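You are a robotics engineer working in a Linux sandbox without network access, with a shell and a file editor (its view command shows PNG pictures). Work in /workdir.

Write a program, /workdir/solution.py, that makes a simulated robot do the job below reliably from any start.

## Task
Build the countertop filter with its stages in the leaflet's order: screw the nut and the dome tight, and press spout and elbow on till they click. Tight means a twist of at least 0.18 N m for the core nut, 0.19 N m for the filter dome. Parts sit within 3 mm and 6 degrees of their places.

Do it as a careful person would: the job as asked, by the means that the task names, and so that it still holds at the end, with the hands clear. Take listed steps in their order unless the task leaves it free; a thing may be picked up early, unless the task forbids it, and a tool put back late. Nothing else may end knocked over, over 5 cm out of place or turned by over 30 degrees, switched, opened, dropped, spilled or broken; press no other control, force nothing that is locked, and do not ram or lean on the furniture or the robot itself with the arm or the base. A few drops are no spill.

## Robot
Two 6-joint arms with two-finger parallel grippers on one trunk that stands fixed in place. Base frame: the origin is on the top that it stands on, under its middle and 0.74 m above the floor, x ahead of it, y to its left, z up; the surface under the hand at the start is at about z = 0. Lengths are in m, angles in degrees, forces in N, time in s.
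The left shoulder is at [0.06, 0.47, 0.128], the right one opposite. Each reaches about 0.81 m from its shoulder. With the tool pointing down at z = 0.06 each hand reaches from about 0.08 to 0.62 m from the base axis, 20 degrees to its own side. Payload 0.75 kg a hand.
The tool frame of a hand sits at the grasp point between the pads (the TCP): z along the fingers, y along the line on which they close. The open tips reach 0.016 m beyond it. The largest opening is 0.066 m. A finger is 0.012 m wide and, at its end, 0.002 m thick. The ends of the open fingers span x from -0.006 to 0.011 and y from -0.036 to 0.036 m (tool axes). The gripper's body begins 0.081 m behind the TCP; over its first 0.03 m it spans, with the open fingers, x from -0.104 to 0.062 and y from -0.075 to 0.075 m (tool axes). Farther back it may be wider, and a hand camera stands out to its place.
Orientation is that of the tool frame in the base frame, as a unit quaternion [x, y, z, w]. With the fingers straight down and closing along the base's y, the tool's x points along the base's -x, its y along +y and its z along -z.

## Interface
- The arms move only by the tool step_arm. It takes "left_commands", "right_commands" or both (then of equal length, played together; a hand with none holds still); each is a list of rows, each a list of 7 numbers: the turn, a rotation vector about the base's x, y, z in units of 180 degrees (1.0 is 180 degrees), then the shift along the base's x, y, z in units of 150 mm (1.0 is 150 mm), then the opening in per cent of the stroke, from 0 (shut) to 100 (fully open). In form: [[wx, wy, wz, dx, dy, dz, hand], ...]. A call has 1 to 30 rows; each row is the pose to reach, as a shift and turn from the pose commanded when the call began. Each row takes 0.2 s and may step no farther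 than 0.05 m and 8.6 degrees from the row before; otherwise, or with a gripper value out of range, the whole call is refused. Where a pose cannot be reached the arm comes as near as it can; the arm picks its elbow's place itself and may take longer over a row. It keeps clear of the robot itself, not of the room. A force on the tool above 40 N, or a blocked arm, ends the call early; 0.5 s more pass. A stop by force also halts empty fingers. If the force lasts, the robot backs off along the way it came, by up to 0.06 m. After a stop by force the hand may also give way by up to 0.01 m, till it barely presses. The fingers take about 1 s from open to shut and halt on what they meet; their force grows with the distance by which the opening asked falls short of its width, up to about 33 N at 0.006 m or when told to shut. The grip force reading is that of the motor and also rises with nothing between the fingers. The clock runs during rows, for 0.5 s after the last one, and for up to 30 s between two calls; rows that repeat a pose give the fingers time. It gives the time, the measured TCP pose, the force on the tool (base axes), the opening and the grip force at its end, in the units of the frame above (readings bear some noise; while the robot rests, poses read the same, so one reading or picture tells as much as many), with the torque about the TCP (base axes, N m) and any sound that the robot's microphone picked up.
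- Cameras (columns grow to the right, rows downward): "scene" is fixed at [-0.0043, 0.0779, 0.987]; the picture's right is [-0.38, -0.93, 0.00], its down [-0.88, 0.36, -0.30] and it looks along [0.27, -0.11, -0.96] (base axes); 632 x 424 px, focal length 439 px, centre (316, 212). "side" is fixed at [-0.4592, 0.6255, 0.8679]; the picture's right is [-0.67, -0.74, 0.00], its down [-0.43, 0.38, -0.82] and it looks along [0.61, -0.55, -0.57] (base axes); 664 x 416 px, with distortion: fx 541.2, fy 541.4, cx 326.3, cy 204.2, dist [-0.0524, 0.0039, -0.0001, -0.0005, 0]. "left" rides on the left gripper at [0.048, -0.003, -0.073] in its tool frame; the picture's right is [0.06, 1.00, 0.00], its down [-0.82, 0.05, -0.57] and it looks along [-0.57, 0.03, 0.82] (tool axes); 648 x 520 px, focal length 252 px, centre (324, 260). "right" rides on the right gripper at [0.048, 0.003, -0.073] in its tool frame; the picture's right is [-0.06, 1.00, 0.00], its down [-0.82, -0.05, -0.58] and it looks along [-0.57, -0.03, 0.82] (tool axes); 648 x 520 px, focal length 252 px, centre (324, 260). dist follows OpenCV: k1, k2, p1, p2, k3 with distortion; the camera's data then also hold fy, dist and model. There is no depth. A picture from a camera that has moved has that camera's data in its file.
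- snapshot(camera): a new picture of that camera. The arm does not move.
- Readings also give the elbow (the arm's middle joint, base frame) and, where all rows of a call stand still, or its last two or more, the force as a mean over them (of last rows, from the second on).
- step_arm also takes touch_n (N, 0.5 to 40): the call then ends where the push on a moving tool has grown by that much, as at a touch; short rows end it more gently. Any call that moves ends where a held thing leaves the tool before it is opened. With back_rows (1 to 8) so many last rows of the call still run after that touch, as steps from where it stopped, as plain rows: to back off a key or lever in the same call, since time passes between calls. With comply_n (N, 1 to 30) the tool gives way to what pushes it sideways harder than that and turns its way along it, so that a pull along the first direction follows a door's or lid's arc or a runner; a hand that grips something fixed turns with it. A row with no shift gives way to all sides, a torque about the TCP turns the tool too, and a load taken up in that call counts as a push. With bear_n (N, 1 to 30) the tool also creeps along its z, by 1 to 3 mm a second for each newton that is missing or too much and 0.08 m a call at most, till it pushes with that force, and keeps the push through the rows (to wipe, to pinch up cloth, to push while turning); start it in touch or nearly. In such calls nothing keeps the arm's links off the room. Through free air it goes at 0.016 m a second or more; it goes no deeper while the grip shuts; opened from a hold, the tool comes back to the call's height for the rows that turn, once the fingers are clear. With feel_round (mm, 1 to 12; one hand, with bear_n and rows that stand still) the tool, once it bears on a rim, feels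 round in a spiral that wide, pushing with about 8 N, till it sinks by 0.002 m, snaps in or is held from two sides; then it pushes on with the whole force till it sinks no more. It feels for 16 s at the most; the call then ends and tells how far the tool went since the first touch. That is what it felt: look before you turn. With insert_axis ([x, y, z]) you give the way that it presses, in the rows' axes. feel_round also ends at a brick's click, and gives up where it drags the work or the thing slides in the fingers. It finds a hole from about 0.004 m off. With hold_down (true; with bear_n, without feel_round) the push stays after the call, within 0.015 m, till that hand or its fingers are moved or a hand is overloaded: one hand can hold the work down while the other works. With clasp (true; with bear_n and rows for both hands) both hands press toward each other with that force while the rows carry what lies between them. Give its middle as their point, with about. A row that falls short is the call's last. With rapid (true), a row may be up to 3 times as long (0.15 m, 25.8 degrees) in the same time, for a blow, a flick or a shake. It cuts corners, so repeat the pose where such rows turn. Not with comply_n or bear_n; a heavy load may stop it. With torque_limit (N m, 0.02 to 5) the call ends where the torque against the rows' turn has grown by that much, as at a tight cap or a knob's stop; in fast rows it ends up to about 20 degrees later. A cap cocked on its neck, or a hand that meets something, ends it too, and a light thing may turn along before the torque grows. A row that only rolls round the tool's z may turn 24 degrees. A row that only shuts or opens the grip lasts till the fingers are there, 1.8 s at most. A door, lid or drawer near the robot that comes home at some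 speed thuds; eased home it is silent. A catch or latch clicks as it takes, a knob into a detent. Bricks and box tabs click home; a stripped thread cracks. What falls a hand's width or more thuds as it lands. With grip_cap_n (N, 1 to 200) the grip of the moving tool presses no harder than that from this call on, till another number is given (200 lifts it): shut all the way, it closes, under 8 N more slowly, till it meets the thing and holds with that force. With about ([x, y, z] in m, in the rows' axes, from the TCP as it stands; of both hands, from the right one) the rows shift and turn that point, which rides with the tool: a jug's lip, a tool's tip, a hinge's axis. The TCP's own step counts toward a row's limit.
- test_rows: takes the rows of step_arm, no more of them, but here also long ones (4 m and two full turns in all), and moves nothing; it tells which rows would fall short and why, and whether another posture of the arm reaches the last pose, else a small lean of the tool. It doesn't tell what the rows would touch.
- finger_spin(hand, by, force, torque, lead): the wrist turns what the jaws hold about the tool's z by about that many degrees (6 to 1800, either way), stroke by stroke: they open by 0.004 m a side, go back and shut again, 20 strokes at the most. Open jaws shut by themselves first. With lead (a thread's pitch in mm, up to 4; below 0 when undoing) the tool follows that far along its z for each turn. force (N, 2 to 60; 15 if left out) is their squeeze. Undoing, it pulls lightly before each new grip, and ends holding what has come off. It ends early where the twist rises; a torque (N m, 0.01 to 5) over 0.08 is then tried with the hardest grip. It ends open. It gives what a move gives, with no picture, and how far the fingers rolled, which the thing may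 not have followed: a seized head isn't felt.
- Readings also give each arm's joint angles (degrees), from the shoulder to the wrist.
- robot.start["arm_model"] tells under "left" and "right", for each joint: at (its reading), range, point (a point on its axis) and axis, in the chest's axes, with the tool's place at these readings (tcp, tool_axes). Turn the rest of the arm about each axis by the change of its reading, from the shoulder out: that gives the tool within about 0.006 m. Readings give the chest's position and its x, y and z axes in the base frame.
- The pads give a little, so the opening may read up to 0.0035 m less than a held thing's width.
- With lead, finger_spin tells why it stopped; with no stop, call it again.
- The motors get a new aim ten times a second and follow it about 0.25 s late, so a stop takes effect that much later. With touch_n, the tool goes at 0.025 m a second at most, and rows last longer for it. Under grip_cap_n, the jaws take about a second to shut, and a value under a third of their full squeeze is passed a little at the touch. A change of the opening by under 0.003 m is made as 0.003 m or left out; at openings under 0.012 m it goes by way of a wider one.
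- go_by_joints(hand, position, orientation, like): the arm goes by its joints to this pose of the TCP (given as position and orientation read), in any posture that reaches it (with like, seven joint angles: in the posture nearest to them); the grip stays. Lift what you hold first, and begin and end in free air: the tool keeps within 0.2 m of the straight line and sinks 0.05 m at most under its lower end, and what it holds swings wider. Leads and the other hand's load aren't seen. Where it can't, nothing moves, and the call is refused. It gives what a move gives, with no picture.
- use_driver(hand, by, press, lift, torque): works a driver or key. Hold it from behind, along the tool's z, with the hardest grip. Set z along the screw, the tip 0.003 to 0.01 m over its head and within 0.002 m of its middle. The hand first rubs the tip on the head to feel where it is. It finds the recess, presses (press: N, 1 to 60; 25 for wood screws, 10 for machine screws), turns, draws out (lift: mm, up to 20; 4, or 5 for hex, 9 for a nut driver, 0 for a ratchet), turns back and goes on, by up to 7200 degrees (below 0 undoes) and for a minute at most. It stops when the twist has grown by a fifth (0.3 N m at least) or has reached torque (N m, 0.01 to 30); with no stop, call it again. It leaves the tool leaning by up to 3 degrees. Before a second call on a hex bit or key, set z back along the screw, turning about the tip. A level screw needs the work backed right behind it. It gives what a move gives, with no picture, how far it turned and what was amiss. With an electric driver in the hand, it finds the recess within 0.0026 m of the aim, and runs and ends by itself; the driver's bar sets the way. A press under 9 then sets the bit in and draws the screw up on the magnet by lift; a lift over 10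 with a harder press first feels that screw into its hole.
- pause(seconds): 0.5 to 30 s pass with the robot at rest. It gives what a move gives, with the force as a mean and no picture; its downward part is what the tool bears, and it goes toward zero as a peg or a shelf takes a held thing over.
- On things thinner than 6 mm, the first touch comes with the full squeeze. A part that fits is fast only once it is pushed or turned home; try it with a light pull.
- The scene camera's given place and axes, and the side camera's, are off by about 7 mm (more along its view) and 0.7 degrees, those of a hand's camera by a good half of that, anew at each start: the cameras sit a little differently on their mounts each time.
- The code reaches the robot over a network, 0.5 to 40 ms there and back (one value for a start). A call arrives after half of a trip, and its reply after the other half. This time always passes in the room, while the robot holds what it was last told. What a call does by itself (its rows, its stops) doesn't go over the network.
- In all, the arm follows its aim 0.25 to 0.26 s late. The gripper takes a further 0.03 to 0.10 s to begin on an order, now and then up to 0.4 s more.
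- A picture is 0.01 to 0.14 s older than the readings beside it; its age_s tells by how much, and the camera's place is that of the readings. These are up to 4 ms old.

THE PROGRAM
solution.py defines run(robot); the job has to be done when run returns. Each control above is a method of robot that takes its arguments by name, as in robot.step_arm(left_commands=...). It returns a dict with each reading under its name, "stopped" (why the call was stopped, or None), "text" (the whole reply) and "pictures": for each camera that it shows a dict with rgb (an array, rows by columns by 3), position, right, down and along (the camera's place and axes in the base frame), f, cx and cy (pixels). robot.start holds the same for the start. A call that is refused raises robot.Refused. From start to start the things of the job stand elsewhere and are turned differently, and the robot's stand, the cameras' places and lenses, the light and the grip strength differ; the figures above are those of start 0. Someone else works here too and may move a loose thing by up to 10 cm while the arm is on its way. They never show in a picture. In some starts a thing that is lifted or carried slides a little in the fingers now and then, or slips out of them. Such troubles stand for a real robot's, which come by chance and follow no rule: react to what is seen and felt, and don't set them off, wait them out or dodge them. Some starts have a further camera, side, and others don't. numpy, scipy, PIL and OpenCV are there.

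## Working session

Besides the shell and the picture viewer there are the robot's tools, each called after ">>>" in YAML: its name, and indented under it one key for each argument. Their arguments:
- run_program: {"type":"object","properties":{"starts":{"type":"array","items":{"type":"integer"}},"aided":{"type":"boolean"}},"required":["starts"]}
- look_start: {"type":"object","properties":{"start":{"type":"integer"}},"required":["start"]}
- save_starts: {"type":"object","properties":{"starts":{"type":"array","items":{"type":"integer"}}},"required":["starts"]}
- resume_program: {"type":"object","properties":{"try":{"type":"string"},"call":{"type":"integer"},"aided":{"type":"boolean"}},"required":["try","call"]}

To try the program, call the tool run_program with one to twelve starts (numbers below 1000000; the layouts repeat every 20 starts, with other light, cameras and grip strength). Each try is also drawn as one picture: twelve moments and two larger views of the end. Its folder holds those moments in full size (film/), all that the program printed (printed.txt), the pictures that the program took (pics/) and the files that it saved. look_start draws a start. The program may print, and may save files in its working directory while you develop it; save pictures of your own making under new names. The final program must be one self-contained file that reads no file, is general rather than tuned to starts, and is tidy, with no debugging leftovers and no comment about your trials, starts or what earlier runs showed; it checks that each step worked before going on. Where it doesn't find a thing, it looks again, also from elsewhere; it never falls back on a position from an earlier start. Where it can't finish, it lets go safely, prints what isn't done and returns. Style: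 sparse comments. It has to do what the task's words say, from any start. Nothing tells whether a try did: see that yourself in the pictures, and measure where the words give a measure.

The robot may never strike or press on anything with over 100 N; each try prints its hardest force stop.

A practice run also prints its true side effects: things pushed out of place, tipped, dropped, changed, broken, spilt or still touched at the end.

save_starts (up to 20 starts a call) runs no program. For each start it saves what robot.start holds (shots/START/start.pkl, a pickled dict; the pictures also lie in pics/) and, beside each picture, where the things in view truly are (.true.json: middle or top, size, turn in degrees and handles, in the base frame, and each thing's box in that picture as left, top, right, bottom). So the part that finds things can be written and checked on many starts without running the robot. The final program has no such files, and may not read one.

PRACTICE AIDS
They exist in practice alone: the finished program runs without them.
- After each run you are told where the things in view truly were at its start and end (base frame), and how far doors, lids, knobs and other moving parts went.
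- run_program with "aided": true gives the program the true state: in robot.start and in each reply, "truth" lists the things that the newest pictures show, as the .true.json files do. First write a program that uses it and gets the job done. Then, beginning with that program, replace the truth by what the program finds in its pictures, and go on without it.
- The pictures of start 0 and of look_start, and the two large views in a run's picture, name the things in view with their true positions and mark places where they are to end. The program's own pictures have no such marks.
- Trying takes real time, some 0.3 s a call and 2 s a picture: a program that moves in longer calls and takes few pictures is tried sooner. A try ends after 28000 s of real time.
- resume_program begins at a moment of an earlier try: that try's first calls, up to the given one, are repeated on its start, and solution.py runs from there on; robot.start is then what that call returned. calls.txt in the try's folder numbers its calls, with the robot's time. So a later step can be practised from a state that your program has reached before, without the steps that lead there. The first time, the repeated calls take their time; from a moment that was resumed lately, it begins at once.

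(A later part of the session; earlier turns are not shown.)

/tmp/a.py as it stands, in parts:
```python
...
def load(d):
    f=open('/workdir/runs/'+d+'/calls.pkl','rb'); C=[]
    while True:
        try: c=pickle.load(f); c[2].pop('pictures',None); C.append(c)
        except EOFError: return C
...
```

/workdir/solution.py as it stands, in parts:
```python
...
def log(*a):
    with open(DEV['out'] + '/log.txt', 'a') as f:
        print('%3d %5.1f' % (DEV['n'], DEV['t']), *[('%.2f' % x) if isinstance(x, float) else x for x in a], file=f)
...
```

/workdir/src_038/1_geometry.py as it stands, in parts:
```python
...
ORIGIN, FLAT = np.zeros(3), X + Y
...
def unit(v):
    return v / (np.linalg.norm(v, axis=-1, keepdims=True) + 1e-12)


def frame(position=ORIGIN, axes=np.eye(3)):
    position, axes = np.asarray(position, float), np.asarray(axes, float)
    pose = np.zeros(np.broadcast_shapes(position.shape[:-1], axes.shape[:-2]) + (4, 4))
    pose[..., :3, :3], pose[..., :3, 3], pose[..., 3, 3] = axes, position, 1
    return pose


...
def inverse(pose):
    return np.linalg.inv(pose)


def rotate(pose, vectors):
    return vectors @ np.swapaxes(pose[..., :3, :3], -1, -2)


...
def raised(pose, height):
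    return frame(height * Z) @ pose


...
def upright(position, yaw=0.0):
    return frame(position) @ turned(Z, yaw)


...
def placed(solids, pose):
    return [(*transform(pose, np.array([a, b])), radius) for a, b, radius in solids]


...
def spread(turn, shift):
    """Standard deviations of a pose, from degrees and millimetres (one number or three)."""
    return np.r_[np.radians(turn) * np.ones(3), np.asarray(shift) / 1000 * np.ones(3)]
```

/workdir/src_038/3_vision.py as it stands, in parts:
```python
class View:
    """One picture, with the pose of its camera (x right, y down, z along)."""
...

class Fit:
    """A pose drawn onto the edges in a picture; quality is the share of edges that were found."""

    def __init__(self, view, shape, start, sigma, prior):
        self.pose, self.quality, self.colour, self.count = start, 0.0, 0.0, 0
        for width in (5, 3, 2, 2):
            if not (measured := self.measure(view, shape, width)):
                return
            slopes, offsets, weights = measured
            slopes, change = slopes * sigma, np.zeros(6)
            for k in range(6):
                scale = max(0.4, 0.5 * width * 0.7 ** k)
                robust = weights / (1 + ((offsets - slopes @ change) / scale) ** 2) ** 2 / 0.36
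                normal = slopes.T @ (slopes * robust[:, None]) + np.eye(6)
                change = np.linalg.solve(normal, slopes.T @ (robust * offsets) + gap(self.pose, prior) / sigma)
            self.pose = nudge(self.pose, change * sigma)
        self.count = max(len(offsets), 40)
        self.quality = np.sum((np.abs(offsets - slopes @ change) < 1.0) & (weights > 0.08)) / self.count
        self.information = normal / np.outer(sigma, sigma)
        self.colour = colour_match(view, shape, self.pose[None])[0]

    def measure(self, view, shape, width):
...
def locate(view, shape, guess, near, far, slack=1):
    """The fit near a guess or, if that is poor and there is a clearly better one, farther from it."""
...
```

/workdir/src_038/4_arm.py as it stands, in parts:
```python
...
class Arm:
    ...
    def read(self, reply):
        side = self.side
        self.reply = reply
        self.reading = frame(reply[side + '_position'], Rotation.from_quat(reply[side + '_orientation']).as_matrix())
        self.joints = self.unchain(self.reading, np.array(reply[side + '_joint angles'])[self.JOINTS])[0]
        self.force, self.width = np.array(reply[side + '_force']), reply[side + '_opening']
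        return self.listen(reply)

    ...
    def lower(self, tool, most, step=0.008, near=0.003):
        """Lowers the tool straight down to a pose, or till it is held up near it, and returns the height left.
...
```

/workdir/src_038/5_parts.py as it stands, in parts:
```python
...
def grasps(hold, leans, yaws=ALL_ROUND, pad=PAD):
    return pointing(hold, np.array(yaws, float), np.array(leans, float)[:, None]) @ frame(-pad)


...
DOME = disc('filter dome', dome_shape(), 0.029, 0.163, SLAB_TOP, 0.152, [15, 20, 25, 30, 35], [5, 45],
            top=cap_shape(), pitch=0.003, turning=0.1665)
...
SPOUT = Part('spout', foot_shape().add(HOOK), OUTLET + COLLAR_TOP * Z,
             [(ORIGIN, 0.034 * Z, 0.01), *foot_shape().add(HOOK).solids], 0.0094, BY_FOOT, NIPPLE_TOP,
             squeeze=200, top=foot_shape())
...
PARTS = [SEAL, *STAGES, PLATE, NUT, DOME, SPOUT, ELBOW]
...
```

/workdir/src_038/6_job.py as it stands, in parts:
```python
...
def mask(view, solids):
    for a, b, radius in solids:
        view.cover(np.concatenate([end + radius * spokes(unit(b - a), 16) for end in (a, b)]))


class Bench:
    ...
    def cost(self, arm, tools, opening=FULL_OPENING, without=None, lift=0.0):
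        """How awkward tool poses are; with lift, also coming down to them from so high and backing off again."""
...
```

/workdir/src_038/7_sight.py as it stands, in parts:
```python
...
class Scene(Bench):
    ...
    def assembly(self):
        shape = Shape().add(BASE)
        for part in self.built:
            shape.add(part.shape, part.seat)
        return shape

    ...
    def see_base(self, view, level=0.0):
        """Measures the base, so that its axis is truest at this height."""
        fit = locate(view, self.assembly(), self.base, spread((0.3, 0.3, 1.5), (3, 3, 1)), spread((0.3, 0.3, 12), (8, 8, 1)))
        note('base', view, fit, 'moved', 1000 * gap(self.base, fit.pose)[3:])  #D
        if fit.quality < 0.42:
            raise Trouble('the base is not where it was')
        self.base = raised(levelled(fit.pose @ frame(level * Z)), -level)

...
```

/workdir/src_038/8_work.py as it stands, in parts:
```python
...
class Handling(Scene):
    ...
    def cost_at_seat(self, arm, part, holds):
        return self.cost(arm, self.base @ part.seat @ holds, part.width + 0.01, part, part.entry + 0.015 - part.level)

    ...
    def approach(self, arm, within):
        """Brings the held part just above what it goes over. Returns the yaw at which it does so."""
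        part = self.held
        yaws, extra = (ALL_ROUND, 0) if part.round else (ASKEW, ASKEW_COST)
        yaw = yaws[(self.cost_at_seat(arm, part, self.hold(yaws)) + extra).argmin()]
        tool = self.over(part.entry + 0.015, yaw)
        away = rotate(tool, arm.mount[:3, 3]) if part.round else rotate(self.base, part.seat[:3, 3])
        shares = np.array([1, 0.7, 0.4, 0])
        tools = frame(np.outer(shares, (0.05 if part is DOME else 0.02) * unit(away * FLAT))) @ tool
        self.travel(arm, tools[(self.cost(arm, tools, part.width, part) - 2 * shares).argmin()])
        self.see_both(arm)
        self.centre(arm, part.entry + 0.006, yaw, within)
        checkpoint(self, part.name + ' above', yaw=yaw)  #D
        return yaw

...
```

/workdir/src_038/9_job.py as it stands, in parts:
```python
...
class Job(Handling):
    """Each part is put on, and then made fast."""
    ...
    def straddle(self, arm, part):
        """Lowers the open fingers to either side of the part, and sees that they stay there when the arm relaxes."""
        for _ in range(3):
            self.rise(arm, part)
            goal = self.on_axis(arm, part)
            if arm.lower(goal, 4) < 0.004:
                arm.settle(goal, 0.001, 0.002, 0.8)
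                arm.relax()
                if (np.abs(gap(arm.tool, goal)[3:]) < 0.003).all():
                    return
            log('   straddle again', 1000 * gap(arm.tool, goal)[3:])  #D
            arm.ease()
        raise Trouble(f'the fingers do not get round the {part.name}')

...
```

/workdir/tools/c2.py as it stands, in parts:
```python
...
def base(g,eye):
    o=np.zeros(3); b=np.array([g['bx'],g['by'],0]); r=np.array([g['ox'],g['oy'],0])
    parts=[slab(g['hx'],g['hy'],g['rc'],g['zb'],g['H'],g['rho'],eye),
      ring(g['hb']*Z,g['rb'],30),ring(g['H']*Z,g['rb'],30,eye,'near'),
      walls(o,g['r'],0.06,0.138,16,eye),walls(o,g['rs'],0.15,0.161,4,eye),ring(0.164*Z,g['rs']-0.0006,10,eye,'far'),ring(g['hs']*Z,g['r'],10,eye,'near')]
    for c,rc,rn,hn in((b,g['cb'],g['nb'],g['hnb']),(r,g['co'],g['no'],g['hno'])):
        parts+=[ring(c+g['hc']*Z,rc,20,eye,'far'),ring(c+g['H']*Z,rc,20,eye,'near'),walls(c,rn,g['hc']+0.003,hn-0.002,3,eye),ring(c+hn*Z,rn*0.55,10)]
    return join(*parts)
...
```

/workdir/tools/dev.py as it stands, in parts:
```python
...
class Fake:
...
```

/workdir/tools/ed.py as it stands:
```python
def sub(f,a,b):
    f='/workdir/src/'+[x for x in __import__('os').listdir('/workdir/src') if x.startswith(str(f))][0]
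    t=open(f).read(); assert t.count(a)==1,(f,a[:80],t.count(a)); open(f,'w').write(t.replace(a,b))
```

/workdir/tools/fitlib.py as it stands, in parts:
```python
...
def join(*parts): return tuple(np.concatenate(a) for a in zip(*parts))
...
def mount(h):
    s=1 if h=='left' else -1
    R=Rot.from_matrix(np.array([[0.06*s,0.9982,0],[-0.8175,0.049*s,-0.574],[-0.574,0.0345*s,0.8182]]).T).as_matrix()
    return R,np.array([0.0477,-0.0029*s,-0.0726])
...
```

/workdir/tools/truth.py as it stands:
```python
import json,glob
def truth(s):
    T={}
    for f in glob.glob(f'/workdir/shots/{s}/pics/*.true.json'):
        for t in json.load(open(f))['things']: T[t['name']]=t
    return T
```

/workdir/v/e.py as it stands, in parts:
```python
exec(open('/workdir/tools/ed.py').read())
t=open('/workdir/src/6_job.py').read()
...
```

```bash
cd /workdir; python3 - <<'E'
exec(open('/workdir/tools/ed.py').read())
sub(7,'''        fit = locate(view, self.assembly(), self.base, spread((0.3, 0.3, 1.5), (3, 3, 1)), spread((0.3, 0.3, 12), (8, 8, 1)))
''','''        shape, near = self.assembly(), spread((0.3, 0.3, 1.5), (3, 3, 1))
        if self.held is DOME and (glimpse := Fit(view, shape, self.base, near, self.base)).count <= FEW_EDGES:
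            if glimpse.quality < 0.5:  # Held by a leaning hand, the dome hides the little that is in view.
                log('   base hidden', glimpse.quality)  #D
                return
        fit = locate(view, shape, self.base, near, spread((0.3, 0.3, 12), (8, 8, 1)))
''')
sub(3,"self.count = max(len(offsets), 40)","self.count = max(len(offsets), FEW_EDGES)")
sub(3,"class Fit:","FEW_EDGES = 40\n\n\nclass Fit:")
sub(8,"(0.05 if part is DOME else 0.02)","(0.09 if part is DOME else 0.02)")
sub(9,"arm.lower(goal, 4) < 0.004","arm.lower(goal, 7) < 0.004")
E
cat src/2_shapes.py | sed -n 1,105p; sed -n 122,139p src/2_shapes.py; sed -n 163,200p src/2_shapes.py; sed -n 1,60p src/3_vision.py
```

```text
# Colours as log(R/G), log(B/G), log(G), each with its tolerance.
COLOURS = {
    'red': ((0.87, -0.03, 4.5), (0.22, 0.1, 0.6)),
    'white': ((-0.02, -0.01, 5.5), (0.07, 0.08, 0.35)),
    'gold': ((0.15, -0.56, 5.2), (0.09, 0.16, 0.5)),
    'black': ((-0.06, 0.04, 4.25), (0.08, 0.09, 0.4)),
    'pink': ((0.33, -0.03, 4.95), (0.1, 0.08, 0.5)),
    'green': ((-0.35, -0.24, 5.2), (0.11, 0.1, 0.45)),
    'grey': ((-0.08, 0.05, 4.9), (0.07, 0.08, 0.4)),
    'slate': ((-0.17, 0.05, 4.25), (0.1, 0.08, 0.45)),
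    'yellow': ((0.14, -1.1, 5.1), (0.12, 0.3, 0.6)),
    'blue': ((-0.55, 0.6, 4.4), (0.28, 0.25, 0.8)),
    'orange': ((0.7, -0.75, 4.6), (0.22, 0.25, 0.6)),
}


def spokes(axis, count):
    first = unit(np.cross(axis, Y if abs(axis[1]) < 0.9 else X))
    a = np.linspace(0, 2 * np.pi, count, endpoint=False)[:, None]
    return np.cos(a) * first + np.sin(a) * np.cross(axis, first)


class Shape:
    """What a thing looks like: edges, coloured spots, and cylinders that hide what is behind.

    An edge sample shows while both of its normals face the camera. With a radius, it stands for
    the outline of a round bar along its tangent. The true edges may be off by the roughness.
    """

    def __init__(self, roughness=0.0):
        self.roughness = roughness
        self.edges = np.zeros((0, 13))
        self.spots = {}
        self.solids = []

    def edge(self, points, tangents, radius=0.0, normal=ORIGIN, other=ORIGIN):
        columns = np.broadcast_arrays(points, tangents, normal, other)
        self.edges = np.r_[self.edges, np.c_[np.hstack(columns), np.full(len(points), radius)]]

    def rim(self, centre, radius, count, face=1, wall=0):
        """A level circle, seen from above (or below) and, with wall, only its near or far half."""
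        out = spokes(Z, count)
        self.edge(centre + radius * out, np.cross(Z, out), 0.0, face * Z, wall * out)
        return self

    def bar(self, points, radius):
        tangents = unit(np.gradient(points, axis=0))
        self.edge(points, tangents, radius)
        self.edge(points, -tangents, radius)
        return self

    def paint(self, colour, points, normals):
        spots = np.hstack(np.broadcast_arrays(points, normals))
        self.spots[colour] = np.r_[self.spots.get(colour, np.zeros((0, 6))), spots]

    def lathe(self, profile, count):
        """The outline of a body that is round about z, from its profile: (radius, height) going up."""
        profile = np.array([(0, profile[0][1]), *profile, (0, profile[-1][1])])
        normals, out = unit(np.diff(profile, axis=0))[:, ::-1] * [1, -1], spokes(Z, count)
        faces = [radial * out + axial * Z for radial, axial in normals]
        for (radius, height), below, above in zip(profile[1:], faces, faces[1:]):
            for sign in (1, -1):
                self.edge(radius * out + height * Z, np.cross(Z, out), 0.0, sign * below, -sign * above)
        radius, widest = profile[:, 0].max(), profile[profile[:, 0] == profile[:, 0].max(), 1]
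        a, b = widest.min() * Z, widest.max() * Z
        if (along := round(count * (b - a)[2] / radius / 6)) > 1:
            self.bar(np.linspace(a, b, along + 2)[1:-1], radius)
        return self

    def fill(self, colour, low, high, radius):
        """Makes a cylinder about z solid and paints it."""
        self.paint(colour, high * Z + 0.65 * radius * spokes(Z, 10), Z)
        self.paint(colour, low * Z + 0.65 * radius * spokes(Z, 10), -Z)
        if high - low > 0.4 * radius:
            self.paint(colour, (low + high) / 2 * Z + radius * spokes(Z, 8), spokes(Z, 8))
        self.solids.append((low * Z, high * Z, radius))
        return self

    def add(self, other, pose=np.eye(4)):
        e = other.edges
        turned_columns = [rotate(pose, e[:, k:k + 3]) for k in (3, 6, 9)]
        self.edges = np.r_[self.edges, np.hstack([transform(pose, e[:, :3]), *turned_columns, e[:, 12:]])]
        for colour, spots in other.spots.items():
            self.paint(colour, transform(pose, spots[:, :3]), rotate(pose, spots[:, 3:]))
        self.solids += [(*transform(pose, np.array([a, b])), r) for a, b, r in other.solids]
        return self


def washer_shape(colour, radius, height):
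    chamfer, hole = 0.0005, 0.0064
    inner = radius - chamfer
    shape = Shape().lathe([(inner, 0), (radius, chamfer), (radius, height - chamfer), (inner, height)], 48)
    shape.rim(height * Z, inner, 24, wall=1).rim(height * Z, hole, 24).rim(ORIGIN, hole, 12, -1)
    return shape.fill(colour, 0, height, inner)


def stage_shape(colour):
    shape = Shape().rim(0.0199 * Z, 0.0216, 48).rim(0.0199 * Z, 0.00635, 24).rim(ORIGIN, 0.0216, 42, -1)
    for height in (0, 0.0025, 0.0175):
        shape.rim(height * Z, 0.02195, 36, wall=1)
    return shape.bar(np.linspace(0.005 * Z, 0.015 * Z, 4), 0.0216).fill(colour, 0, 0.0199, 0.0216)


        points = np.r_[np.tile(centre, (6, 1)), side] + (corner - fillet) * out
        shape.edge(points + (SLAB_TOP - fillet) * Z, np.cross(Z, out), fillet, Z, -out)
        shape.edge(points + (0.0022 + fillet) * Z, np.cross(Z, out), fillet, Z, out)
        shape.paint('white', np.array([centre, centre * [0.4, 1.3, 1]]) + SLAB_TOP * Z, Z)
    shape.rim(0.0366 * Z, 0.025, 30)
    shape.rim(SLAB_TOP * Z, 0.025, 30, wall=1)
    shape.bar(np.linspace(0.06 * Z, 0.144 * Z, 16), 0.0058)
    shape.bar(np.linspace(0.151 * Z, 0.161 * Z, 6), 0.0037)
    shape.rim(STUD_TOP * Z, 0.0032, 14, wall=-1)
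    shape.solids += [(SLAB_TOP * Z, 0.0366 * Z, 0.025), (BOSS_TOP * Z, 0.147 * Z, 0.0058)]
    for port, colour in ((OUTLET, 'blue'), (INLET, 'orange')):
        shape.rim(port + COLLAR_TOP * Z, 0.0104, 20, wall=-1)
        shape.rim(port + SLAB_TOP * Z, 0.0104, 20, wall=1)
        shape.rim(port + NIPPLE_TOP * Z, 0.0026, 10)
        shape.paint(colour, port + COLLAR_TOP * Z + 0.0075 * spokes(Z, 6), Z)
    return shape


def stem_shape(height):
    """The top of the spout's sleeve, and its tube up to this height."""
    shape = Shape().rim(0.0323 * Z, 0.0097, 36, wall=1).rim(0.0344 * Z, 0.008, 20, wall=1)
    shape.solids = [(0.0344 * Z, height * Z, 0.0047)]
    return shape.bar(np.arange(0.038, height, 0.004)[:, None] * Z, 0.0046)


def foot_shape():
    """The spout below its hook. The blue band shows more truly than the chrome."""
    shape = stem_shape(0.113).rim(0.0027 * Z, 0.00995, 48, wall=1).rim(0.012 * Z, 0.00995, 48, wall=1)
    shape.paint('blue', 0.0075 * Z + 0.01 * spokes(Z, 12), spokes(Z, 12))
    return shape.bar(np.linspace(0.004 * Z, 0.011 * Z, 6), 0.00995)


def socket_shape(height):
    """The tray's socket, with the spout in it up to this height."""
    shape = stem_shape(height).lathe([(0.014, 0), (0.014, 0.0275)], 36)
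    shape.solids.append((ORIGIN, 0.0275 * Z, 0.014))
    shape.paint('slate', 0.013 * Z + 0.014 * spokes(Z, 12), spokes(Z, 12))
    return shape


def elbow_shape():
    """The branch points along -x."""
    shape = Shape().lathe([(0.0076, 0), (0.00975, 0.0032), (0.00975, 0.0324), (0.0078, 0.0345)], 30)
    shape.rim(0.0345 * Z, 0.0078, 16, wall=1).fill('orange', 0, 0.034, 0.009)
    branch = Shape().rim(0.0278 * Z, 0.0047, 14).bar(np.linspace(0.011 * Z, 0.023 * Z, 7), 0.00935)
    for length, radius in ((0.02525, 0.00935), (0.0278, 0.0074)):
        branch.rim(length * Z, radius, 24, 0, 1).rim(length * Z, radius, 24, 1, -1)
        branch.solids.append((ORIGIN, length * Z, radius))
    branch.paint('orange', 0.017 * Z + 0.00935 * spokes(Z, 12), spokes(Z, 12))
    return shape.add(branch, frame(0.0242 * Z) @ turned(Y, -90))


class View:
    """One picture, with the pose of its camera (x right, y down, z along)."""

    def __init__(self, picture):
        axes = np.c_[picture['right'], picture['down'], picture['along']]
        self.place = frame(picture['position'], Rotation.from_matrix(axes).as_matrix())
        self.focal, self.centre = picture['f'], np.array([picture['cx'], picture['cy']]) - 0.5
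        self.image = cv2.GaussianBlur(picture['rgb'].astype(np.float32), (0, 0), 0.7)
        self.free = np.zeros(self.image.shape[:2], bool)
        self.free[4:-4, 4:-4] = True
        self.cache = {}

    def pixels(self, points):
        """Projects points that are given in the camera's own frame."""
        return points[..., :2] / np.maximum(points[..., 2:], 1e-3) * self.focal + self.centre

    def project(self, points):
        return self.pixels(transform(inverse(self.place), points))

    def index(self, pixels):
        rows, columns = self.free.shape
        return (np.clip(pixels[..., 1] + 0.5, 0, rows - 1).astype(int),
                np.clip(pixels[..., 0] + 0.5, 0, columns - 1).astype(int))

    def cover(self, points, margin=3):
        """Leaves out the part of the picture that lies behind the hull of these points."""
        mask = np.zeros(self.free.shape, np.uint8)
        hull = cv2.convexHull(np.clip(self.project(points), -5000, 5000).astype(np.int32))
        cv2.fillConvexPoly(mask, hull, 1)
        self.free &= cv2.dilate(mask, np.ones((2 * margin + 1,) * 2, np.uint8)) == 0

    def edge_field(self, blur):
        """Edge strength (0 to 1) times the unit number at twice the angle of the edge's normal."""
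        if blur not in self.cache:
            smooth = cv2.GaussianBlur(self.image, (0, 0), blur)
            slope = cv2.Sobel(smooth, cv2.CV_32F, 1, 0) + 1j * cv2.Sobel(smooth, cv2.CV_32F, 0, 1)
            field = (slope ** 2).sum(2) * (blur * 0.31 / (smooth.mean(2) + 25)) ** 2
            self.cache[blur] = (field / (np.abs(field) + 0.02)).astype(np.complex64)
        return self.cache[blur]

    def likeness(self, colour):
        if colour not in self.cache:
            red, green, blue = np.moveaxis(np.log(cv2.GaussianBlur(self.image, (0, 0), 1.0) + 10), 2, 0)
            mean, tolerance = np.float32(COLOURS[colour])
            off = (np.dstack([red - green, blue - green, green]) - mean) / tolerance
            self.cache[colour] = 1 / (1 + (off ** 2).sum(2) / 6) ** 3
        return self.cache[colour]


def outline(edges, local):
    """Edge points, normals of their planes of sight and visibility, in the camera's frame."""
    points = transform(local, edges[:, :3])
    across = unit(np.cross(points, rotate(local, edges[:, 3:6])))
    sight = unit(points)
    shows = points[..., 2] > 0.015
    for normal in (edges[:, 6:9], edges[:, 9:12]):
        shows &= (rotate(local, normal) * sight).sum(-1) < 0.96 - np.linalg.norm(normal, axis=1)
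    sine = np.minimum(edges[:, 12:] / np.linalg.norm(points, axis=-1, keepdims=True), 0.9)
```

```bash
cd /workdir; cat > tools/vis1.py <<'E'
exec(open('/workdir/tools/dev.py').read())
def log(*a): pass
for s in range(20):
    T=truth(s); st=pickle.load(open('/workdir/shots/%d/start.pkl'%s,'rb'))
    job=Job(Fake(st)); b=T['filter base']; job.base=upright(b['centre'][:2]+[0],b['yaw']); arm=job.arms['right']
    job.far=max(t['centre'][0] for n,t in T.items() if n in [p.name for p in PARTS if p is not SPOUT])+0.07
    for p in PARTS[:-3]: job.mounted[p]=p.seat; job.built.append(p)
    c=job.cost_at_seat(arm,DOME,DOME.grasps); o=[]
    for k in np.nonzero(c.min(1)<0.3)[0][:3]:
        tool=raised(job.base@DOME.seat@DOME.grasps[k,c[k].argmin()],DOME.entry+0.015-DOME.level); away=unit(rotate(tool,arm.mount[:3,3])*FLAT); r=[]
        for d in (0,0.05,0.09):
            t=frame(d*away)@tool; v=View(st['pictures']['right']); v.place=t@arm.mount
            mask(v,placed(DOME.bulk,t@inverse(DOME.grasps[k,c[k].argmin()])))
            m=Fit.measure(type('F',(),dict(pose=job.base))(),v,job.assembly(),3)
            r.append('%d%s'%(0 if m is None else len(m[1]),'' if job.cost(arm,t[None],DOME.width,DOME)[0]<1 else '!'))
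        o.append('%d:%s'%(15+5*k,'/'.join(r)))
    print(s,o)
E
python3 tools/vis1.py
```

```text
0 ['15:241/86/33', '20:145/72/41!', '25:35/40/41!']
1 ['15:214/50/16', '20:122/44/30', '25:18/14/18!']
2 ['15:267/87/31', '20:155/71/40', '25:42/57/47!']
3 ['25:33/39/41', '30:6/19/32', '35:0/10/19']
4 ['25:13/26/27', '30:4/15/23', '35:0/5/14']
5 ['15:217/42/15', '20:126/21/24!', '25:14/11/11!']
6 ['20:129/20/25', '25:14/11/11', '30:4/8/8!']
7 ['15:204/48/17', '20:125/32/25', '25:15/15/14!']
8 ['15:267/85/18', '20:161/77/28!', '25:34/66/27!']
9 ['20:144/73/42', '25:36/40/41', '30:7/20/35!']
10 ['20:123/50/23', '25:14/23/8', '30:4/14/6']
11 ['20:160/73/40', '25:36/76/50', '30:9/42/45']
12 ['20:143/72/42', '25:35/40/41', '30:6/19/32']
13 ['20:123/40/25', '25:14/16/13', '30:4/8/5']
14 ['15:204/54/17', '20:128/39/25', '25:14/16/13!']
15 ['15:273/98/31', '20:180/91/38', '25:19/83/44!']
16 ['25:13/26/27', '30:4/15/23', '35:0/5/14']
17 ['20:178/88/38', '25:19/79/43', '30:5/60/40']
18 ['20:144/73/40', '25:38/40/41', '30:6/20/36!']
19 ['15:214/50/16', '20:122/44/30', '25:18/14/18']
```

```bash
cd /workdir; python3 - <<'E'
exec(open('/workdir/tools/ed.py').read())
sub(8,"(0.09 if part is DOME else 0.02)","(0.05 if part is DOME else 0.02)")
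E
cat tools/build.py; cp solution.py /tmp/dev_solution.py; python3 tools/build.py final; cp solution.py /tmp/final.py; cat > tools/lint.py <<'E'
import ast,re,collections,sys,builtins,symtable
src=open(sys.argv[1]).read(); t=ast.parse(src)
words=collections.Counter(re.findall(r'[A-Za-z_]\w*',src))
for n in ast.walk(t):
    if isinstance(n,(ast.FunctionDef,ast.ClassDef)) and words[n.name]<2: print('unused def',n.name)
    if isinstance(n,ast.FunctionDef):
        loads={x.id for x in ast.walk(n) if isinstance(x,ast.Name) and isinstance(x.ctx,ast.Load)}
        aug={x.target.id for x in ast.walk(n) if isinstance(x,ast.AugAssign) and isinstance(x.target,ast.Name)}
        st={x.id for x in ast.walk(n) if isinstance(x,ast.Name) and isinstance(x.ctx,ast.Store)}|{a.arg for a in n.args.args}
        if u:=st-loads-aug-{'_','self'}: print('unused local in',n.name,u)
stores={x.attr for x in ast.walk(t) if isinstance(x,ast.Attribute) and isinstance(x.ctx,ast.Store)}
loads={x.attr for x in ast.walk(t) if isinstance(x,ast.Attribute) and isinstance(x.ctx,ast.Load)}
print('attrs never read',stores-loads)
top=symtable.symtable(src,'f','exec'); G={s.get_name() for s in top.get_symbols() if s.is_assigned() or s.is_imported() or s.is_namespace()}
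def walk(tb):
    for s in tb.get_symbols():
        if s.is_global() and s.is_referenced() and s.get_name() not in G and not hasattr(builtins,s.get_name()): print('undefined',s.get_name(),tb.get_name())
    for c in tb.get_children(): walk(c)
walk(top)
print('globals once',[g for g in G if words[g]<2])
print('long lines',[(i+1,len(l)) for i,l in enumerate(src.split('\n')) if len(l)>120])
E
python3 tools/lint.py /tmp/final.py; wc /tmp/final.py
```

```text
import sys,glob,re
final='final' in sys.argv; extra=[a for a in sys.argv[1:] if a.endswith('.py')]
files=sorted(glob.glob('/workdir/src/[1-9]_*.py'))
txt=''.join(open(f).read() for f in files)
if final:
    txt=''.join(l for l in txt.splitlines(True) if not l.rstrip().endswith('#D'))
else:
    txt+=open('/workdir/src/0_dev.txt').read()+''.join('\n\n'+open(f).read() for f in extra)
    txt+='''
_run = run
def run(robot):
    t0 = time.process_time()
    try: _run(Recorder(robot))
    finally:
        pickle.dump(DEV['trace'], open('trace.pkl', 'wb')); log('cpu', time.process_time() - t0)
'''
open('/workdir/solution.py','w').write(txt); compile(txt,'solution.py','exec'); print(len(txt.splitlines()),'lines')
1759 lines
unused def run
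unused local in settle {'tries'}
unused local in survey {'score'}
attrs never read {'reply', 'force'}
globals once ['run']
long lines [(534, 122), (673, 131), (730, 126), (1005, 122), (1032, 122), (1425, 122), (1640, 121), (1710, 122)]
 1759 10517 87310 /tmp/final.py
```

```bash
cd /workdir; ls; ls src; python3 tools/lint.py solution.py; wc -l solution.py
```

```text
__pycache__
exp
pics
runs
shots
solution.py
src
src_030
src_031
src_033
src_034
src_035
src_037
src_038
start0
tools
v
0_dev.txt
1_geometry.py
2_shapes.py
3_vision.py
4_arm.py
5_parts.py
6_job.py
7_sight.py
8_work.py
9_job.py
unused def run
unused local in settle {'tries'}
unused local in survey {'score'}
attrs never read {'force', 'reply'}
globals once ['run']
long lines [(534, 122), (673, 131), (730, 126), (1005, 122), (1032, 122), (1425, 122), (1640, 121), (1710, 122)]
1759 solution.py
```

```bash
cd /workdir; cat src/4*
```

```text
FULL_OPENING = 0.066
CAMERA = np.array([0.0478, 0, -0.0727])

# A wall may stand this close beside the right arm, whose elbow swings back towards it.
WALL = -0.56

# Corners of a finger as its camera sees them: both sides of the tip, the inner and the outer root.
FINGER = np.array([[0.0087, 0.0004, 0.017], [-0.0011, 0.0, 0.0157], [-0.0229, 0.006, -0.0438], [0.0162, 0.0186, -0.0219]])


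def finger_corners(opening):
    return [(FINGER + opening / 2 * Y) * [1, side, 1] for side in (1, -1)]


def fingers_shape(opening):
    shape = Shape()
    for a, b, c, d in finger_corners(opening):
        for start, end, count, low, high in ((a, b, 6, 0.2, 0.8), (b, c, 20, 0.05, 0.95), (d, a, 16, 0.25, 0.95)):
            shape.edge(start + np.linspace(low, high, count)[:, None] * (end - start), unit(end - start))
    return shape


def block(low, high, step=0.012):
    axes = [np.linspace(a, b, int((b - a) / step) + 2) for a, b in zip(low, high)]
    points = np.stack(np.meshgrid(*axes), -1).reshape(-1, 3)
    return points[((points == low) | (points == high)).any(1)]


HAND_BODY = np.concatenate([
    block((-0.025, -0.075, -0.095), (0.025, 0.075, -0.07)),
    block((-0.035, -0.04, -0.24), (0.035, 0.04, -0.095), 0.02),
    block((-0.11, -0.027, -0.145), (-0.035, 0.027, -0.096)),
    block((0.04, -0.02, -0.105), (0.068, 0.02, -0.066))])


def hand_points(opening):
    """Points on the hand's surface in the tool frame, for keeping clear of things."""
    tip = np.array([[-0.003, 0, 0.016], [0.008, 0, 0.016], [-0.003, 0.002, 0.016], [0.008, 0.002, 0.016]])
    root = np.array([[-0.025, 0.004, -0.045], [0.025, 0.004, -0.045], [-0.022, 0.022, -0.045], [0.022, 0.022, -0.045]])
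    finger = np.concatenate([*np.linspace(tip, root, 7), root - 0.015 * Z]) + opening / 2 * Y
    finger = np.r_[finger, (finger[::2] + finger[1::2])[6:] / 2]
    return np.r_[HAND_BODY, finger, finger * [1, -1, 1]]


class Arm:
    """One arm. Its poses are true ones: the readings, corrected by what its camera has shown."""

    JOINTS = [0, 1, 3, 4, 5, 6]
    SLACK = np.array([0.3, 0.65, 0.3, 0.1, 0.05, 0.15])
    STIFFNESS = np.array([4, 4, 4.5, 1.7, 1.7, 1.0])
    SAG = np.array([0, 7.5, 5, 0, 0, 0])

    def __init__(self, robot, side):
        self.robot, self.side = robot, side
        start = robot.start
        model, chest = start['arm_model'][side], np.array(start['chest position'])
        self.at, self.limits, self.points, axes = (
            np.array(model[key])[self.JOINTS] for key in ('at', 'range', 'point', 'axis'))
        self.points, self.axes = self.points + chest, unit(axes)
        self.shoulder = self.points[1]
        self.home = frame(model['tcp'] + chest, Rotation.from_matrix(np.transpose(model['tool_axes'])).as_matrix())
        self.zero, self.offset, self.origin = np.zeros(6), np.zeros(3), np.zeros(3)
        self.calibrated = False
        self.lead, self.strain, self.push, self.clicked = np.zeros(6), np.zeros(6), 0.0, False
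        self.opening, self.axis, self.touch = FULL_OPENING, -Z, None
        self.read(start)
        hand = np.sign(self.shoulder[1])
        self.given_mount = upright(CAMERA - 0.0029 * hand * Y, 176.6 * hand) @ turned(Y, 35.1) @ turned(Z, -90)
        self.mount = self.given_mount

    def chain(self, joints):
        """The tool's pose as it would be read, and a point and the direction of each joint's axis."""
        turns = rotation(self.axes * np.radians(joints - self.at)[..., None])
        links = frame(self.points - (turns @ self.points[..., None])[..., 0], turns)
        frames = np.stack(list(itertools.accumulate(np.moveaxis(links, -3, 0), np.matmul)), -3)
        points = transform(frames, self.points[:, None])[..., 0, :]
        return frames[..., -1, :, :] @ self.home, points, rotate(frames, self.axes[:, None])[..., 0, :]

    def unchain(self, pose, joints):
        joints = joints + np.zeros(pose.shape[:-2] + (6,))
        for _ in range(20):
            reached, points, axes = self.chain(joints)
            error = gap(reached, pose)
            if np.abs(error).max() < 1e-5:
                break
            slopes = np.concatenate([axes, np.cross(axes, reached[..., None, :3, 3] - points)], -1)
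            step = np.linalg.solve(slopes @ np.swapaxes(slopes, -1, -2) + 1e-6 * np.eye(6), slopes @ error[..., None])
            step = np.degrees(step[..., 0])
            joints = joints + step / np.maximum(1, np.abs(step).max(-1, keepdims=True) / 25)
        return joints, np.abs(error).max(-1) < 1e-4

    def tool_at(self, joints):
        return frame(self.origin) @ self.chain(joints + self.zero)[0] @ frame(self.offset)

    @property
    def tool(self):
        return self.tool_at(self.joints)

    def solve(self, tool, seed=None):
        """Joint angles for tool poses, and the degrees left to the nearest limit (below 0: out of reach)."""
        if seed is None:
            swing = heading(tool[..., :3, 3] - 0.2 * tool[..., :3, 2] - self.shoulder)
            swing = swing - heading(self.points[4] - self.shoulder)
            roll = heading(tool[..., :3, 1]) - heading(self.home[:3, 1]) - swing
            seed = np.zeros(swing.shape + (6,)) + [0, 10, 80, 0, 70, 0]
            for joint, turn in ((0, swing), (5, roll)):
                seed[..., joint] = wrap(self.at[joint] + turn * np.sign(self.axes[joint, 2]))
        joints, found = self.unchain(frame(-self.origin) @ tool @ frame(-self.offset), seed + self.zero)
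        joints = wrap(joints - self.zero)
        room = np.minimum(joints - self.limits[:, 0], self.limits[:, 1] - joints).min(-1)
        return joints, np.where(found, np.min([room, 400 * self.elbow_room(joints), joints[..., 4] - 8], axis=0), -90)

    def forearm(self, joints):
        """Points from the elbow to the wrist."""
        points = self.chain(joints)[1]
        return np.linspace(points[..., 2, :], points[..., 4, :], 12, axis=-2)

    def elbow_room(self, joints):
        """How far the arm keeps from the wall and the trunk."""
        forearm = self.forearm(joints)
        return np.minimum(forearm[..., 0, 1] - WALL, np.linalg.norm(forearm[..., :2], axis=-1).min(-1)) - 0.055

    def read(self, reply):
        side = self.side
        self.reply = reply
        self.reading = frame(reply[side + '_position'], Rotation.from_quat(reply[side + '_orientation']).as_matrix())
        self.joints = self.unchain(self.reading, np.array(reply[side + '_joint angles'])[self.JOINTS])[0]
        self.force, self.width = np.array(reply[side + '_force']), reply[side + '_opening']
        return self.listen(reply)

    def listen(self, reply):
        heard = [line for line in reply['text'].splitlines() if line.startswith('heard')]
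        self.clicked |= any('snap' in line or 'click' in line for line in heard)
        return reply

    def ask(self, control, **arguments):
        try:
            return self.read(control(**arguments))
        except self.robot.Refused as refusal:
            raise Trouble(f'a move was refused: {refusal}')

    def call(self, rows, **options):
        commands = np.c_[rows[:, :3] / np.pi, rows[:, 3:] / 0.15, np.full(len(rows), 100 * self.opening / FULL_OPENING)]
        reply = self.ask(self.robot.step_arm, **{self.side + '_commands': commands.tolist()}, **options)
        self.axis = rotation(rows[-1, :3]) @ self.axis
        if 'now the measured one' in reply['text']:
            self.axis, self.lead, self.strain, self.push = self.reading[:3, 2], self.SAG * self.give(self.joints), np.zeros(6), 0.0
        return reply

    def give(self, joints):
        """Degrees that the joints give for each newton with which the tool pushes down."""
        pose, points, axes = self.chain(joints)
        return -np.cross(axes, pose[..., None, :3, 3] - points)[..., 2] / self.STIFFNESS

    def aim(self, joints):
        """The pose that has to be commanded for these joint angles, as the arm sags under its weight."""
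        return self.chain(joints - self.SAG * self.give(joints))[0]

    def follow(self, path, push=None, rest=1, **options):
        """Moves through these joint angles, leading each joint by its friction. Returns why it stopped, if so.

        With push, the joints are also led by what they give under that force, and how far they
        are held back tells the force with which the tool then pushes down.
        """
        for part in np.array_split(path, 1 + (len(path) - 1) // 29):
            before, held, lead, commands = self.joints, self.joints, self.lead, []
            for joints, share in zip(part, np.linspace(0, 1, len(part) + 1)[1:]):
                way = np.sign(joints - held) * (np.abs(joints - held) > np.where((joints - held) * lead > 0, 0.02, 0.1))
                lead = np.where(way != 0, way * np.maximum(way * lead, self.SLACK), lead)
                held = np.where(way != 0, joints, held)
                commands.append(held + lead + (1 - share) * self.strain + share * (push or 0) * self.give(held))
            origin = self.aim(before + self.lead + self.strain)
            reply = self.call(gap(origin, self.aim(np.array(commands + commands[-1:] * rest))), **options)
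            if stopped := reply['stopped'] or next((key for key in reply if 'out of reach' in key), None):
                self.strain, self.push = np.zeros(6), 0.0
                return stopped
            self.lead, give = np.clip(lead, -self.SLACK, self.SLACK), self.give(self.joints)
            self.strain = commands[-1] - self.lead - self.joints
            self.push = (self.strain * self.STIFFNESS) @ give / ((give * self.STIFFNESS) @ give)
            self.felt = self.push  #D
            if push is None or self.push < 2.5:
                stuck = np.abs(self.joints - before) < 0.08
                self.lead = self.lead + stuck * np.clip(self.strain, -self.SLACK, self.SLACK)
                self.strain, self.push = np.zeros(6), 0.0
        return None

    def straight(self, tool, step=0.02, **options):
        change = gap(self.tool, tool)
        count = 2 + int(max(np.linalg.norm(change[3:]) / step, np.linalg.norm(change[:3]) / 0.08,
                            abs(self.push - (options.get('push') or 0)) / 4))
        path, room = self.solve(nudge(self.tool, np.linspace(0, change, count + 1)[1:]), self.joints)
        if room.min() < -3:
            raise Trouble(f'the {self.side} arm cannot reach that far')
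        return self.follow(path, **options)

    def swing_path(self, start, goal):
        probes = self.tool_at(np.linspace(start, goal, 9))
        change = np.linalg.norm(gap(probes[:-1], probes[1:]).reshape(-1, 2, 3), axis=2).max(0) * 8
        return np.linspace(start, goal, 2 + int(max(change[0] / 0.115, change[1] / 0.032)))[1:]

    def settle(self, tool, aside=0.0008, height=0.003, turn=0.6):
        """Corrects what is out of tolerance and leaves the rest, as each reversal of a joint stirs up new errors."""
        for tries in range(6):
            error = gap(self.tool, tool)
            wrong = [np.degrees(np.linalg.norm(error[:3])) > turn, np.linalg.norm(error[3:5]) > aside, abs(error[5]) > height]
            if not any(wrong):
                break
            self.move(nudge(self.tool, error * np.repeat(wrong, (3, 2, 1))), 0.012, rest=0)
        log('   settle', tries, 1000 * gap(self.tool, tool)[3:], np.degrees(gap(self.tool, tool)[:3]))  #D

    def move(self, tool, step=0.02, **options):
        if stopped := self.straight(tool, step, **options):
            raise Trouble(f'the {self.side} arm was stopped: {stopped}')

    def lower(self, tool, most, step=0.008, near=0.003):
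        """Lowers the tool straight down to a pose, or till it is held up near it, and returns the height left.

        Where it is held up sooner, it pushes harder step by step, with up to so many newtons.
        It also stops at a click, and where the fingers slip.
        """
        before, stride, stalls, clicked, width = np.inf, 0, 0, self.clicked, self.width
        for _ in range(60):
            left = self.tool[2, 3] - tool[2, 3]
            stalls = stalls + 1 if before - left < 0.4 * stride else 0
            log('   lower', 1000 * left, 'push %.1f' % getattr(self, 'felt', 0), 1000 * gap(self.tool, tool)[3:5], np.degrees(gap(self.tool, tool)[:3]), self.force, 1000 * self.width)  #D
            if not stalls:
                self.touch = self.tool
            stuck = stalls and (left < near or self.push > most - 1.5)
            if left < 0.0008 or stuck or self.clicked > clicked or self.width < width - 0.001:
                break
            give, push = self.give(self.joints), self.push
            spare = max(min(most + 4, 34) - push, 2) if push else 34
            stride = min(step, left, spare * np.radians((give * self.STIFFNESS) @ give) / 2)
            if stalls > (push == 0):
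                stride, push = min(left, 0.0015), push + 4
            before = left
            if self.straight(raised(tool, left - stride), max(stride / 2.5, 0.002), push=min(push, most), rest=0):
                return self.tool[2, 3] - tool[2, 3]
        return left

    def ease(self):
        """Takes the push off what the tool bears on."""
        self.move(self.tool, push=0, rest=0)

    def relax(self):
        """Takes the lead off the joints, so that they don't creep on while the hand rolls."""
        change = gap(self.aim(self.joints + self.lead + self.strain), self.aim(self.joints))
        self.lead, self.strain, self.push = np.zeros(6), np.zeros(6), 0.0
        self.call(np.outer([0.5, 1], change))

    def grip(self, opening, force=200):
        self.opening = opening
        self.call(np.zeros((1, 6)), grip_cap_n=force)

    @property
    def spin(self):
        """The last joint's angle, counted clockwise as seen from behind the hand."""
        return self.joints[5] * np.sign(self.axes[5] @ self.home[:3, 2])

    def roll(self, to, step=23, **options):
        """Turns the last joint alone to this spin. Returns why it stopped, if so."""
        by = to - self.spin
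        turns = np.radians(np.linspace(0, by, 2 + int(abs(by) / step))[1:])
        return self.call(np.outer(turns, np.r_[self.axis, ORIGIN]), **options)['stopped']

    def look(self):
        view = View(self.listen(self.robot.snapshot(camera=self.side))['pictures'][self.side])
        self.joints = self.unchain(view.place @ inverse(self.given_mount), self.joints)[0]
        view.joints, view.place = self.joints, self.mount
        view.bare = view.free.copy()
        for corners in finger_corners(self.width):
            side = np.sign(corners[3, 1]) * Y
            view.cover(np.r_[corners, corners[2:] + 0.03 * side - 0.02 * Z, corners[2:] - 0.03 * Z])
        view.place = self.tool @ self.mount
        return view

    def find_mount(self):
        """Measures where the camera sits on the hand, from the open fingers."""
        view = self.look()
        view.place, view.free = np.eye(4), view.bare
        guess, shape = inverse(self.given_mount), fingers_shape(self.width)
        fit = refine(view, shape, guess, spread(0.3, (3, 4, 7)), 6000)
        note('mount', view, fit, 1000 * gap(self.given_mount, inverse(fit.pose))[3:])  #D
        if fit.quality > 0.8:
            self.mount = inverse(fit.pose)
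        return fit.quality > 0.8

    def calibrate(self, sightings, place):
        """Finds the joints' zero errors from sightings of the filter base at this place; returns the base's pose."""
        joints = np.array([view.joints for view, _ in sightings])
        seen = np.array([inverse(view.place) @ fit.pose for view, fit in sightings])
        weights = np.array([np.linalg.inv(np.linalg.cholesky(
            4 * np.linalg.inv(fit.information) + np.diag(spread(0.12, 0.4) ** 2))) for _, fit in sightings])
        prior = np.array([0.5, 0.8, 0.8, 2, 2, 2.5, 0.0015, 0.0015, 0.0015, 0.02, 0.02])

        def misfit(x):
            self.zero, self.offset, self.origin = np.split(np.r_[x[:-1] * prior, 0], (6, 9))
            errors = gap(self.tool_at(joints) @ self.mount @ seen, upright(place, x[-1]))
            return np.r_[(weights @ errors[..., None]).ravel(), x[:-1]]

        x = least_squares(misfit, np.r_[0 * prior, heading(sightings[0][1].pose[:, 0])], loss='soft_l1').x
        misfits = np.linalg.norm(misfit(x)[:-len(prior)].reshape(-1, 6), axis=1)
        log('calibrated', self.side, self.zero, 1000 * self.offset, 1000 * self.origin, x[-1], 'misfit', misfits)  #D
        return upright(place, x[-1]), misfits
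```

```bash
cd /workdir; for n in 534 673 730 1005 1032 1425 1640 1710; do sed -n "${n}p" solution.py; done; grep -n "score" src/*.py; grep -n "\.reply\|\.force\b" src/*; cat tools/build.py
```

```text
FINGER = np.array([[0.0087, 0.0004, 0.017], [-0.0011, 0.0, 0.0157], [-0.0229, 0.006, -0.0438], [0.0162, 0.0186, -0.0219]])
            self.axis, self.lead, self.strain, self.push = self.reading[:3, 2], self.SAG * self.give(self.joints), np.zeros(6), 0.0
            wrong = [np.degrees(np.linalg.norm(error[:3])) > turn, np.linalg.norm(error[3:5]) > aside, abs(error[5]) > height]
                legs.append(arm.solve(frame(np.linspace(ORIGIN, rise, 2 + int(np.linalg.norm(rise) / 0.03))) @ end, seed))
            there = next(k for k in range(len(corners) - 1, here, -1) if k == here + 1 or free(corners[here], corners[k]))
        """Lowers the held part to this height. Where it is held up, it is lifted and tried at the likeliest spot left."""
        """The click locks a plug's turn, and the spout's hook is out of sight in the hand: it is left loose at first."""
            SEAL: (self.push_on, self.press_down), NUT: (self.set_nut, self.tighten), DOME: (self.set_dome, self.tighten),
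src/3_vision.py:88:    scores = []
src/3_vision.py:95:        scores.append((agree * seen).sum(1) / np.maximum(seen.sum(1), 0.5 * shows.sum(1) + 1))
src/3_vision.py:96:    return np.maximum(np.concatenate(scores), 0)
src/3_vision.py:105:    colour, scores = colour_match(view, shape, poses), np.zeros(len(poses))
src/3_vision.py:107:    scores[likely] = edge_match(view, edges, poses[likely], blur) * colour[likely]
src/3_vision.py:108:    return scores
src/3_vision.py:118:        scores = match(view, shape, nudge(guess, trials * sigma), size) * np.exp(-0.01 * (trials ** 2).sum(1))
src/3_vision.py:119:        changes = trials[np.argsort(-scores)[:8]]
src/3_vision.py:211:    scores = match(view, shape, poses, step / 2, 110)
src/3_vision.py:213:    while len(found) < keep and scores.max() > 0:
src/3_vision.py:214:        best = poses[scores.argmax()]
src/3_vision.py:215:        found.append((scores.max(), best))
src/3_vision.py:216:        scores[np.linalg.norm(poses[:, :3, 3] - best[:3, 3], axis=1) < 0.02] = 0
src/7_sight.py:65:                for score, pose in scan(view, part.shape, low, high, part.rests, yaws, 0.003, 1):
src/7_sight.py:68:                    log(part.name, 1000 * pose[:2, 3], float(score))  #D
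src/7_sight.py:199:        seen, scores, pose = [], 0, None
src/7_sight.py:208:            scores += match(view, UPPER_SPOUT, frame(foot) @ STANCES, 0.002, 120)
src/7_sight.py:210:                pose, lead = fit_spout(seen, shape, STANCES[np.argsort(-scores)[:30]])
src/0_dev.txt:68:    log(tag, 1000 * arm.tool[:3, 3], 'tilt', np.degrees(arm.tool[:2, 2]), 'j5 %.1f' % arm.joints[5], arm.force, arm.reply[arm.side + '_ft_torque'], 'w %.1f' % (1000 * arm.width), 'push %.1f' % arm.push)
src/4_arm.py:127:        self.reply = reply
src/4_arm.py:130:        self.force, self.width = np.array(reply[side + '_force']), reply[side + '_opening']
src/4_arm.py:227:            log('   lower', 1000 * left, 'push %.1f' % getattr(self, 'felt', 0), 1000 * gap(self.tool, tool)[3:5], np.degrees(gap(self.tool, tool)[:3]), self.force, 1000 * self.width)  #D
src/8_work.py:78:        log('gripped', 1000 * arm.width, arm.reply[arm.side + '_gripper_force'])  #D
import sys,glob,re
final='final' in sys.argv; extra=[a for a in sys.argv[1:] if a.endswith('.py')]
files=sorted(glob.glob('/workdir/src/[1-9]_*.py'))
txt=''.join(open(f).read() for f in files)
if final:
    txt=''.join(l for l in txt.splitlines(True) if not l.rstrip().endswith('#D'))
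else:
    txt+=open('/workdir/src/0_dev.txt').read()+''.join('\n\n'+open(f).read() for f in extra)
    txt+='''
_run = run
def run(robot):
    t0 = time.process_time()
    try: _run(Recorder(robot))
    finally:
        pickle.dump(DEV['trace'], open('trace.pkl', 'wb')); log('cpu', time.process_time() - t0)
'''
open('/workdir/solution.py','w').write(txt); compile(txt,'solution.py','exec'); print(len(txt.splitlines()),'lines')
```

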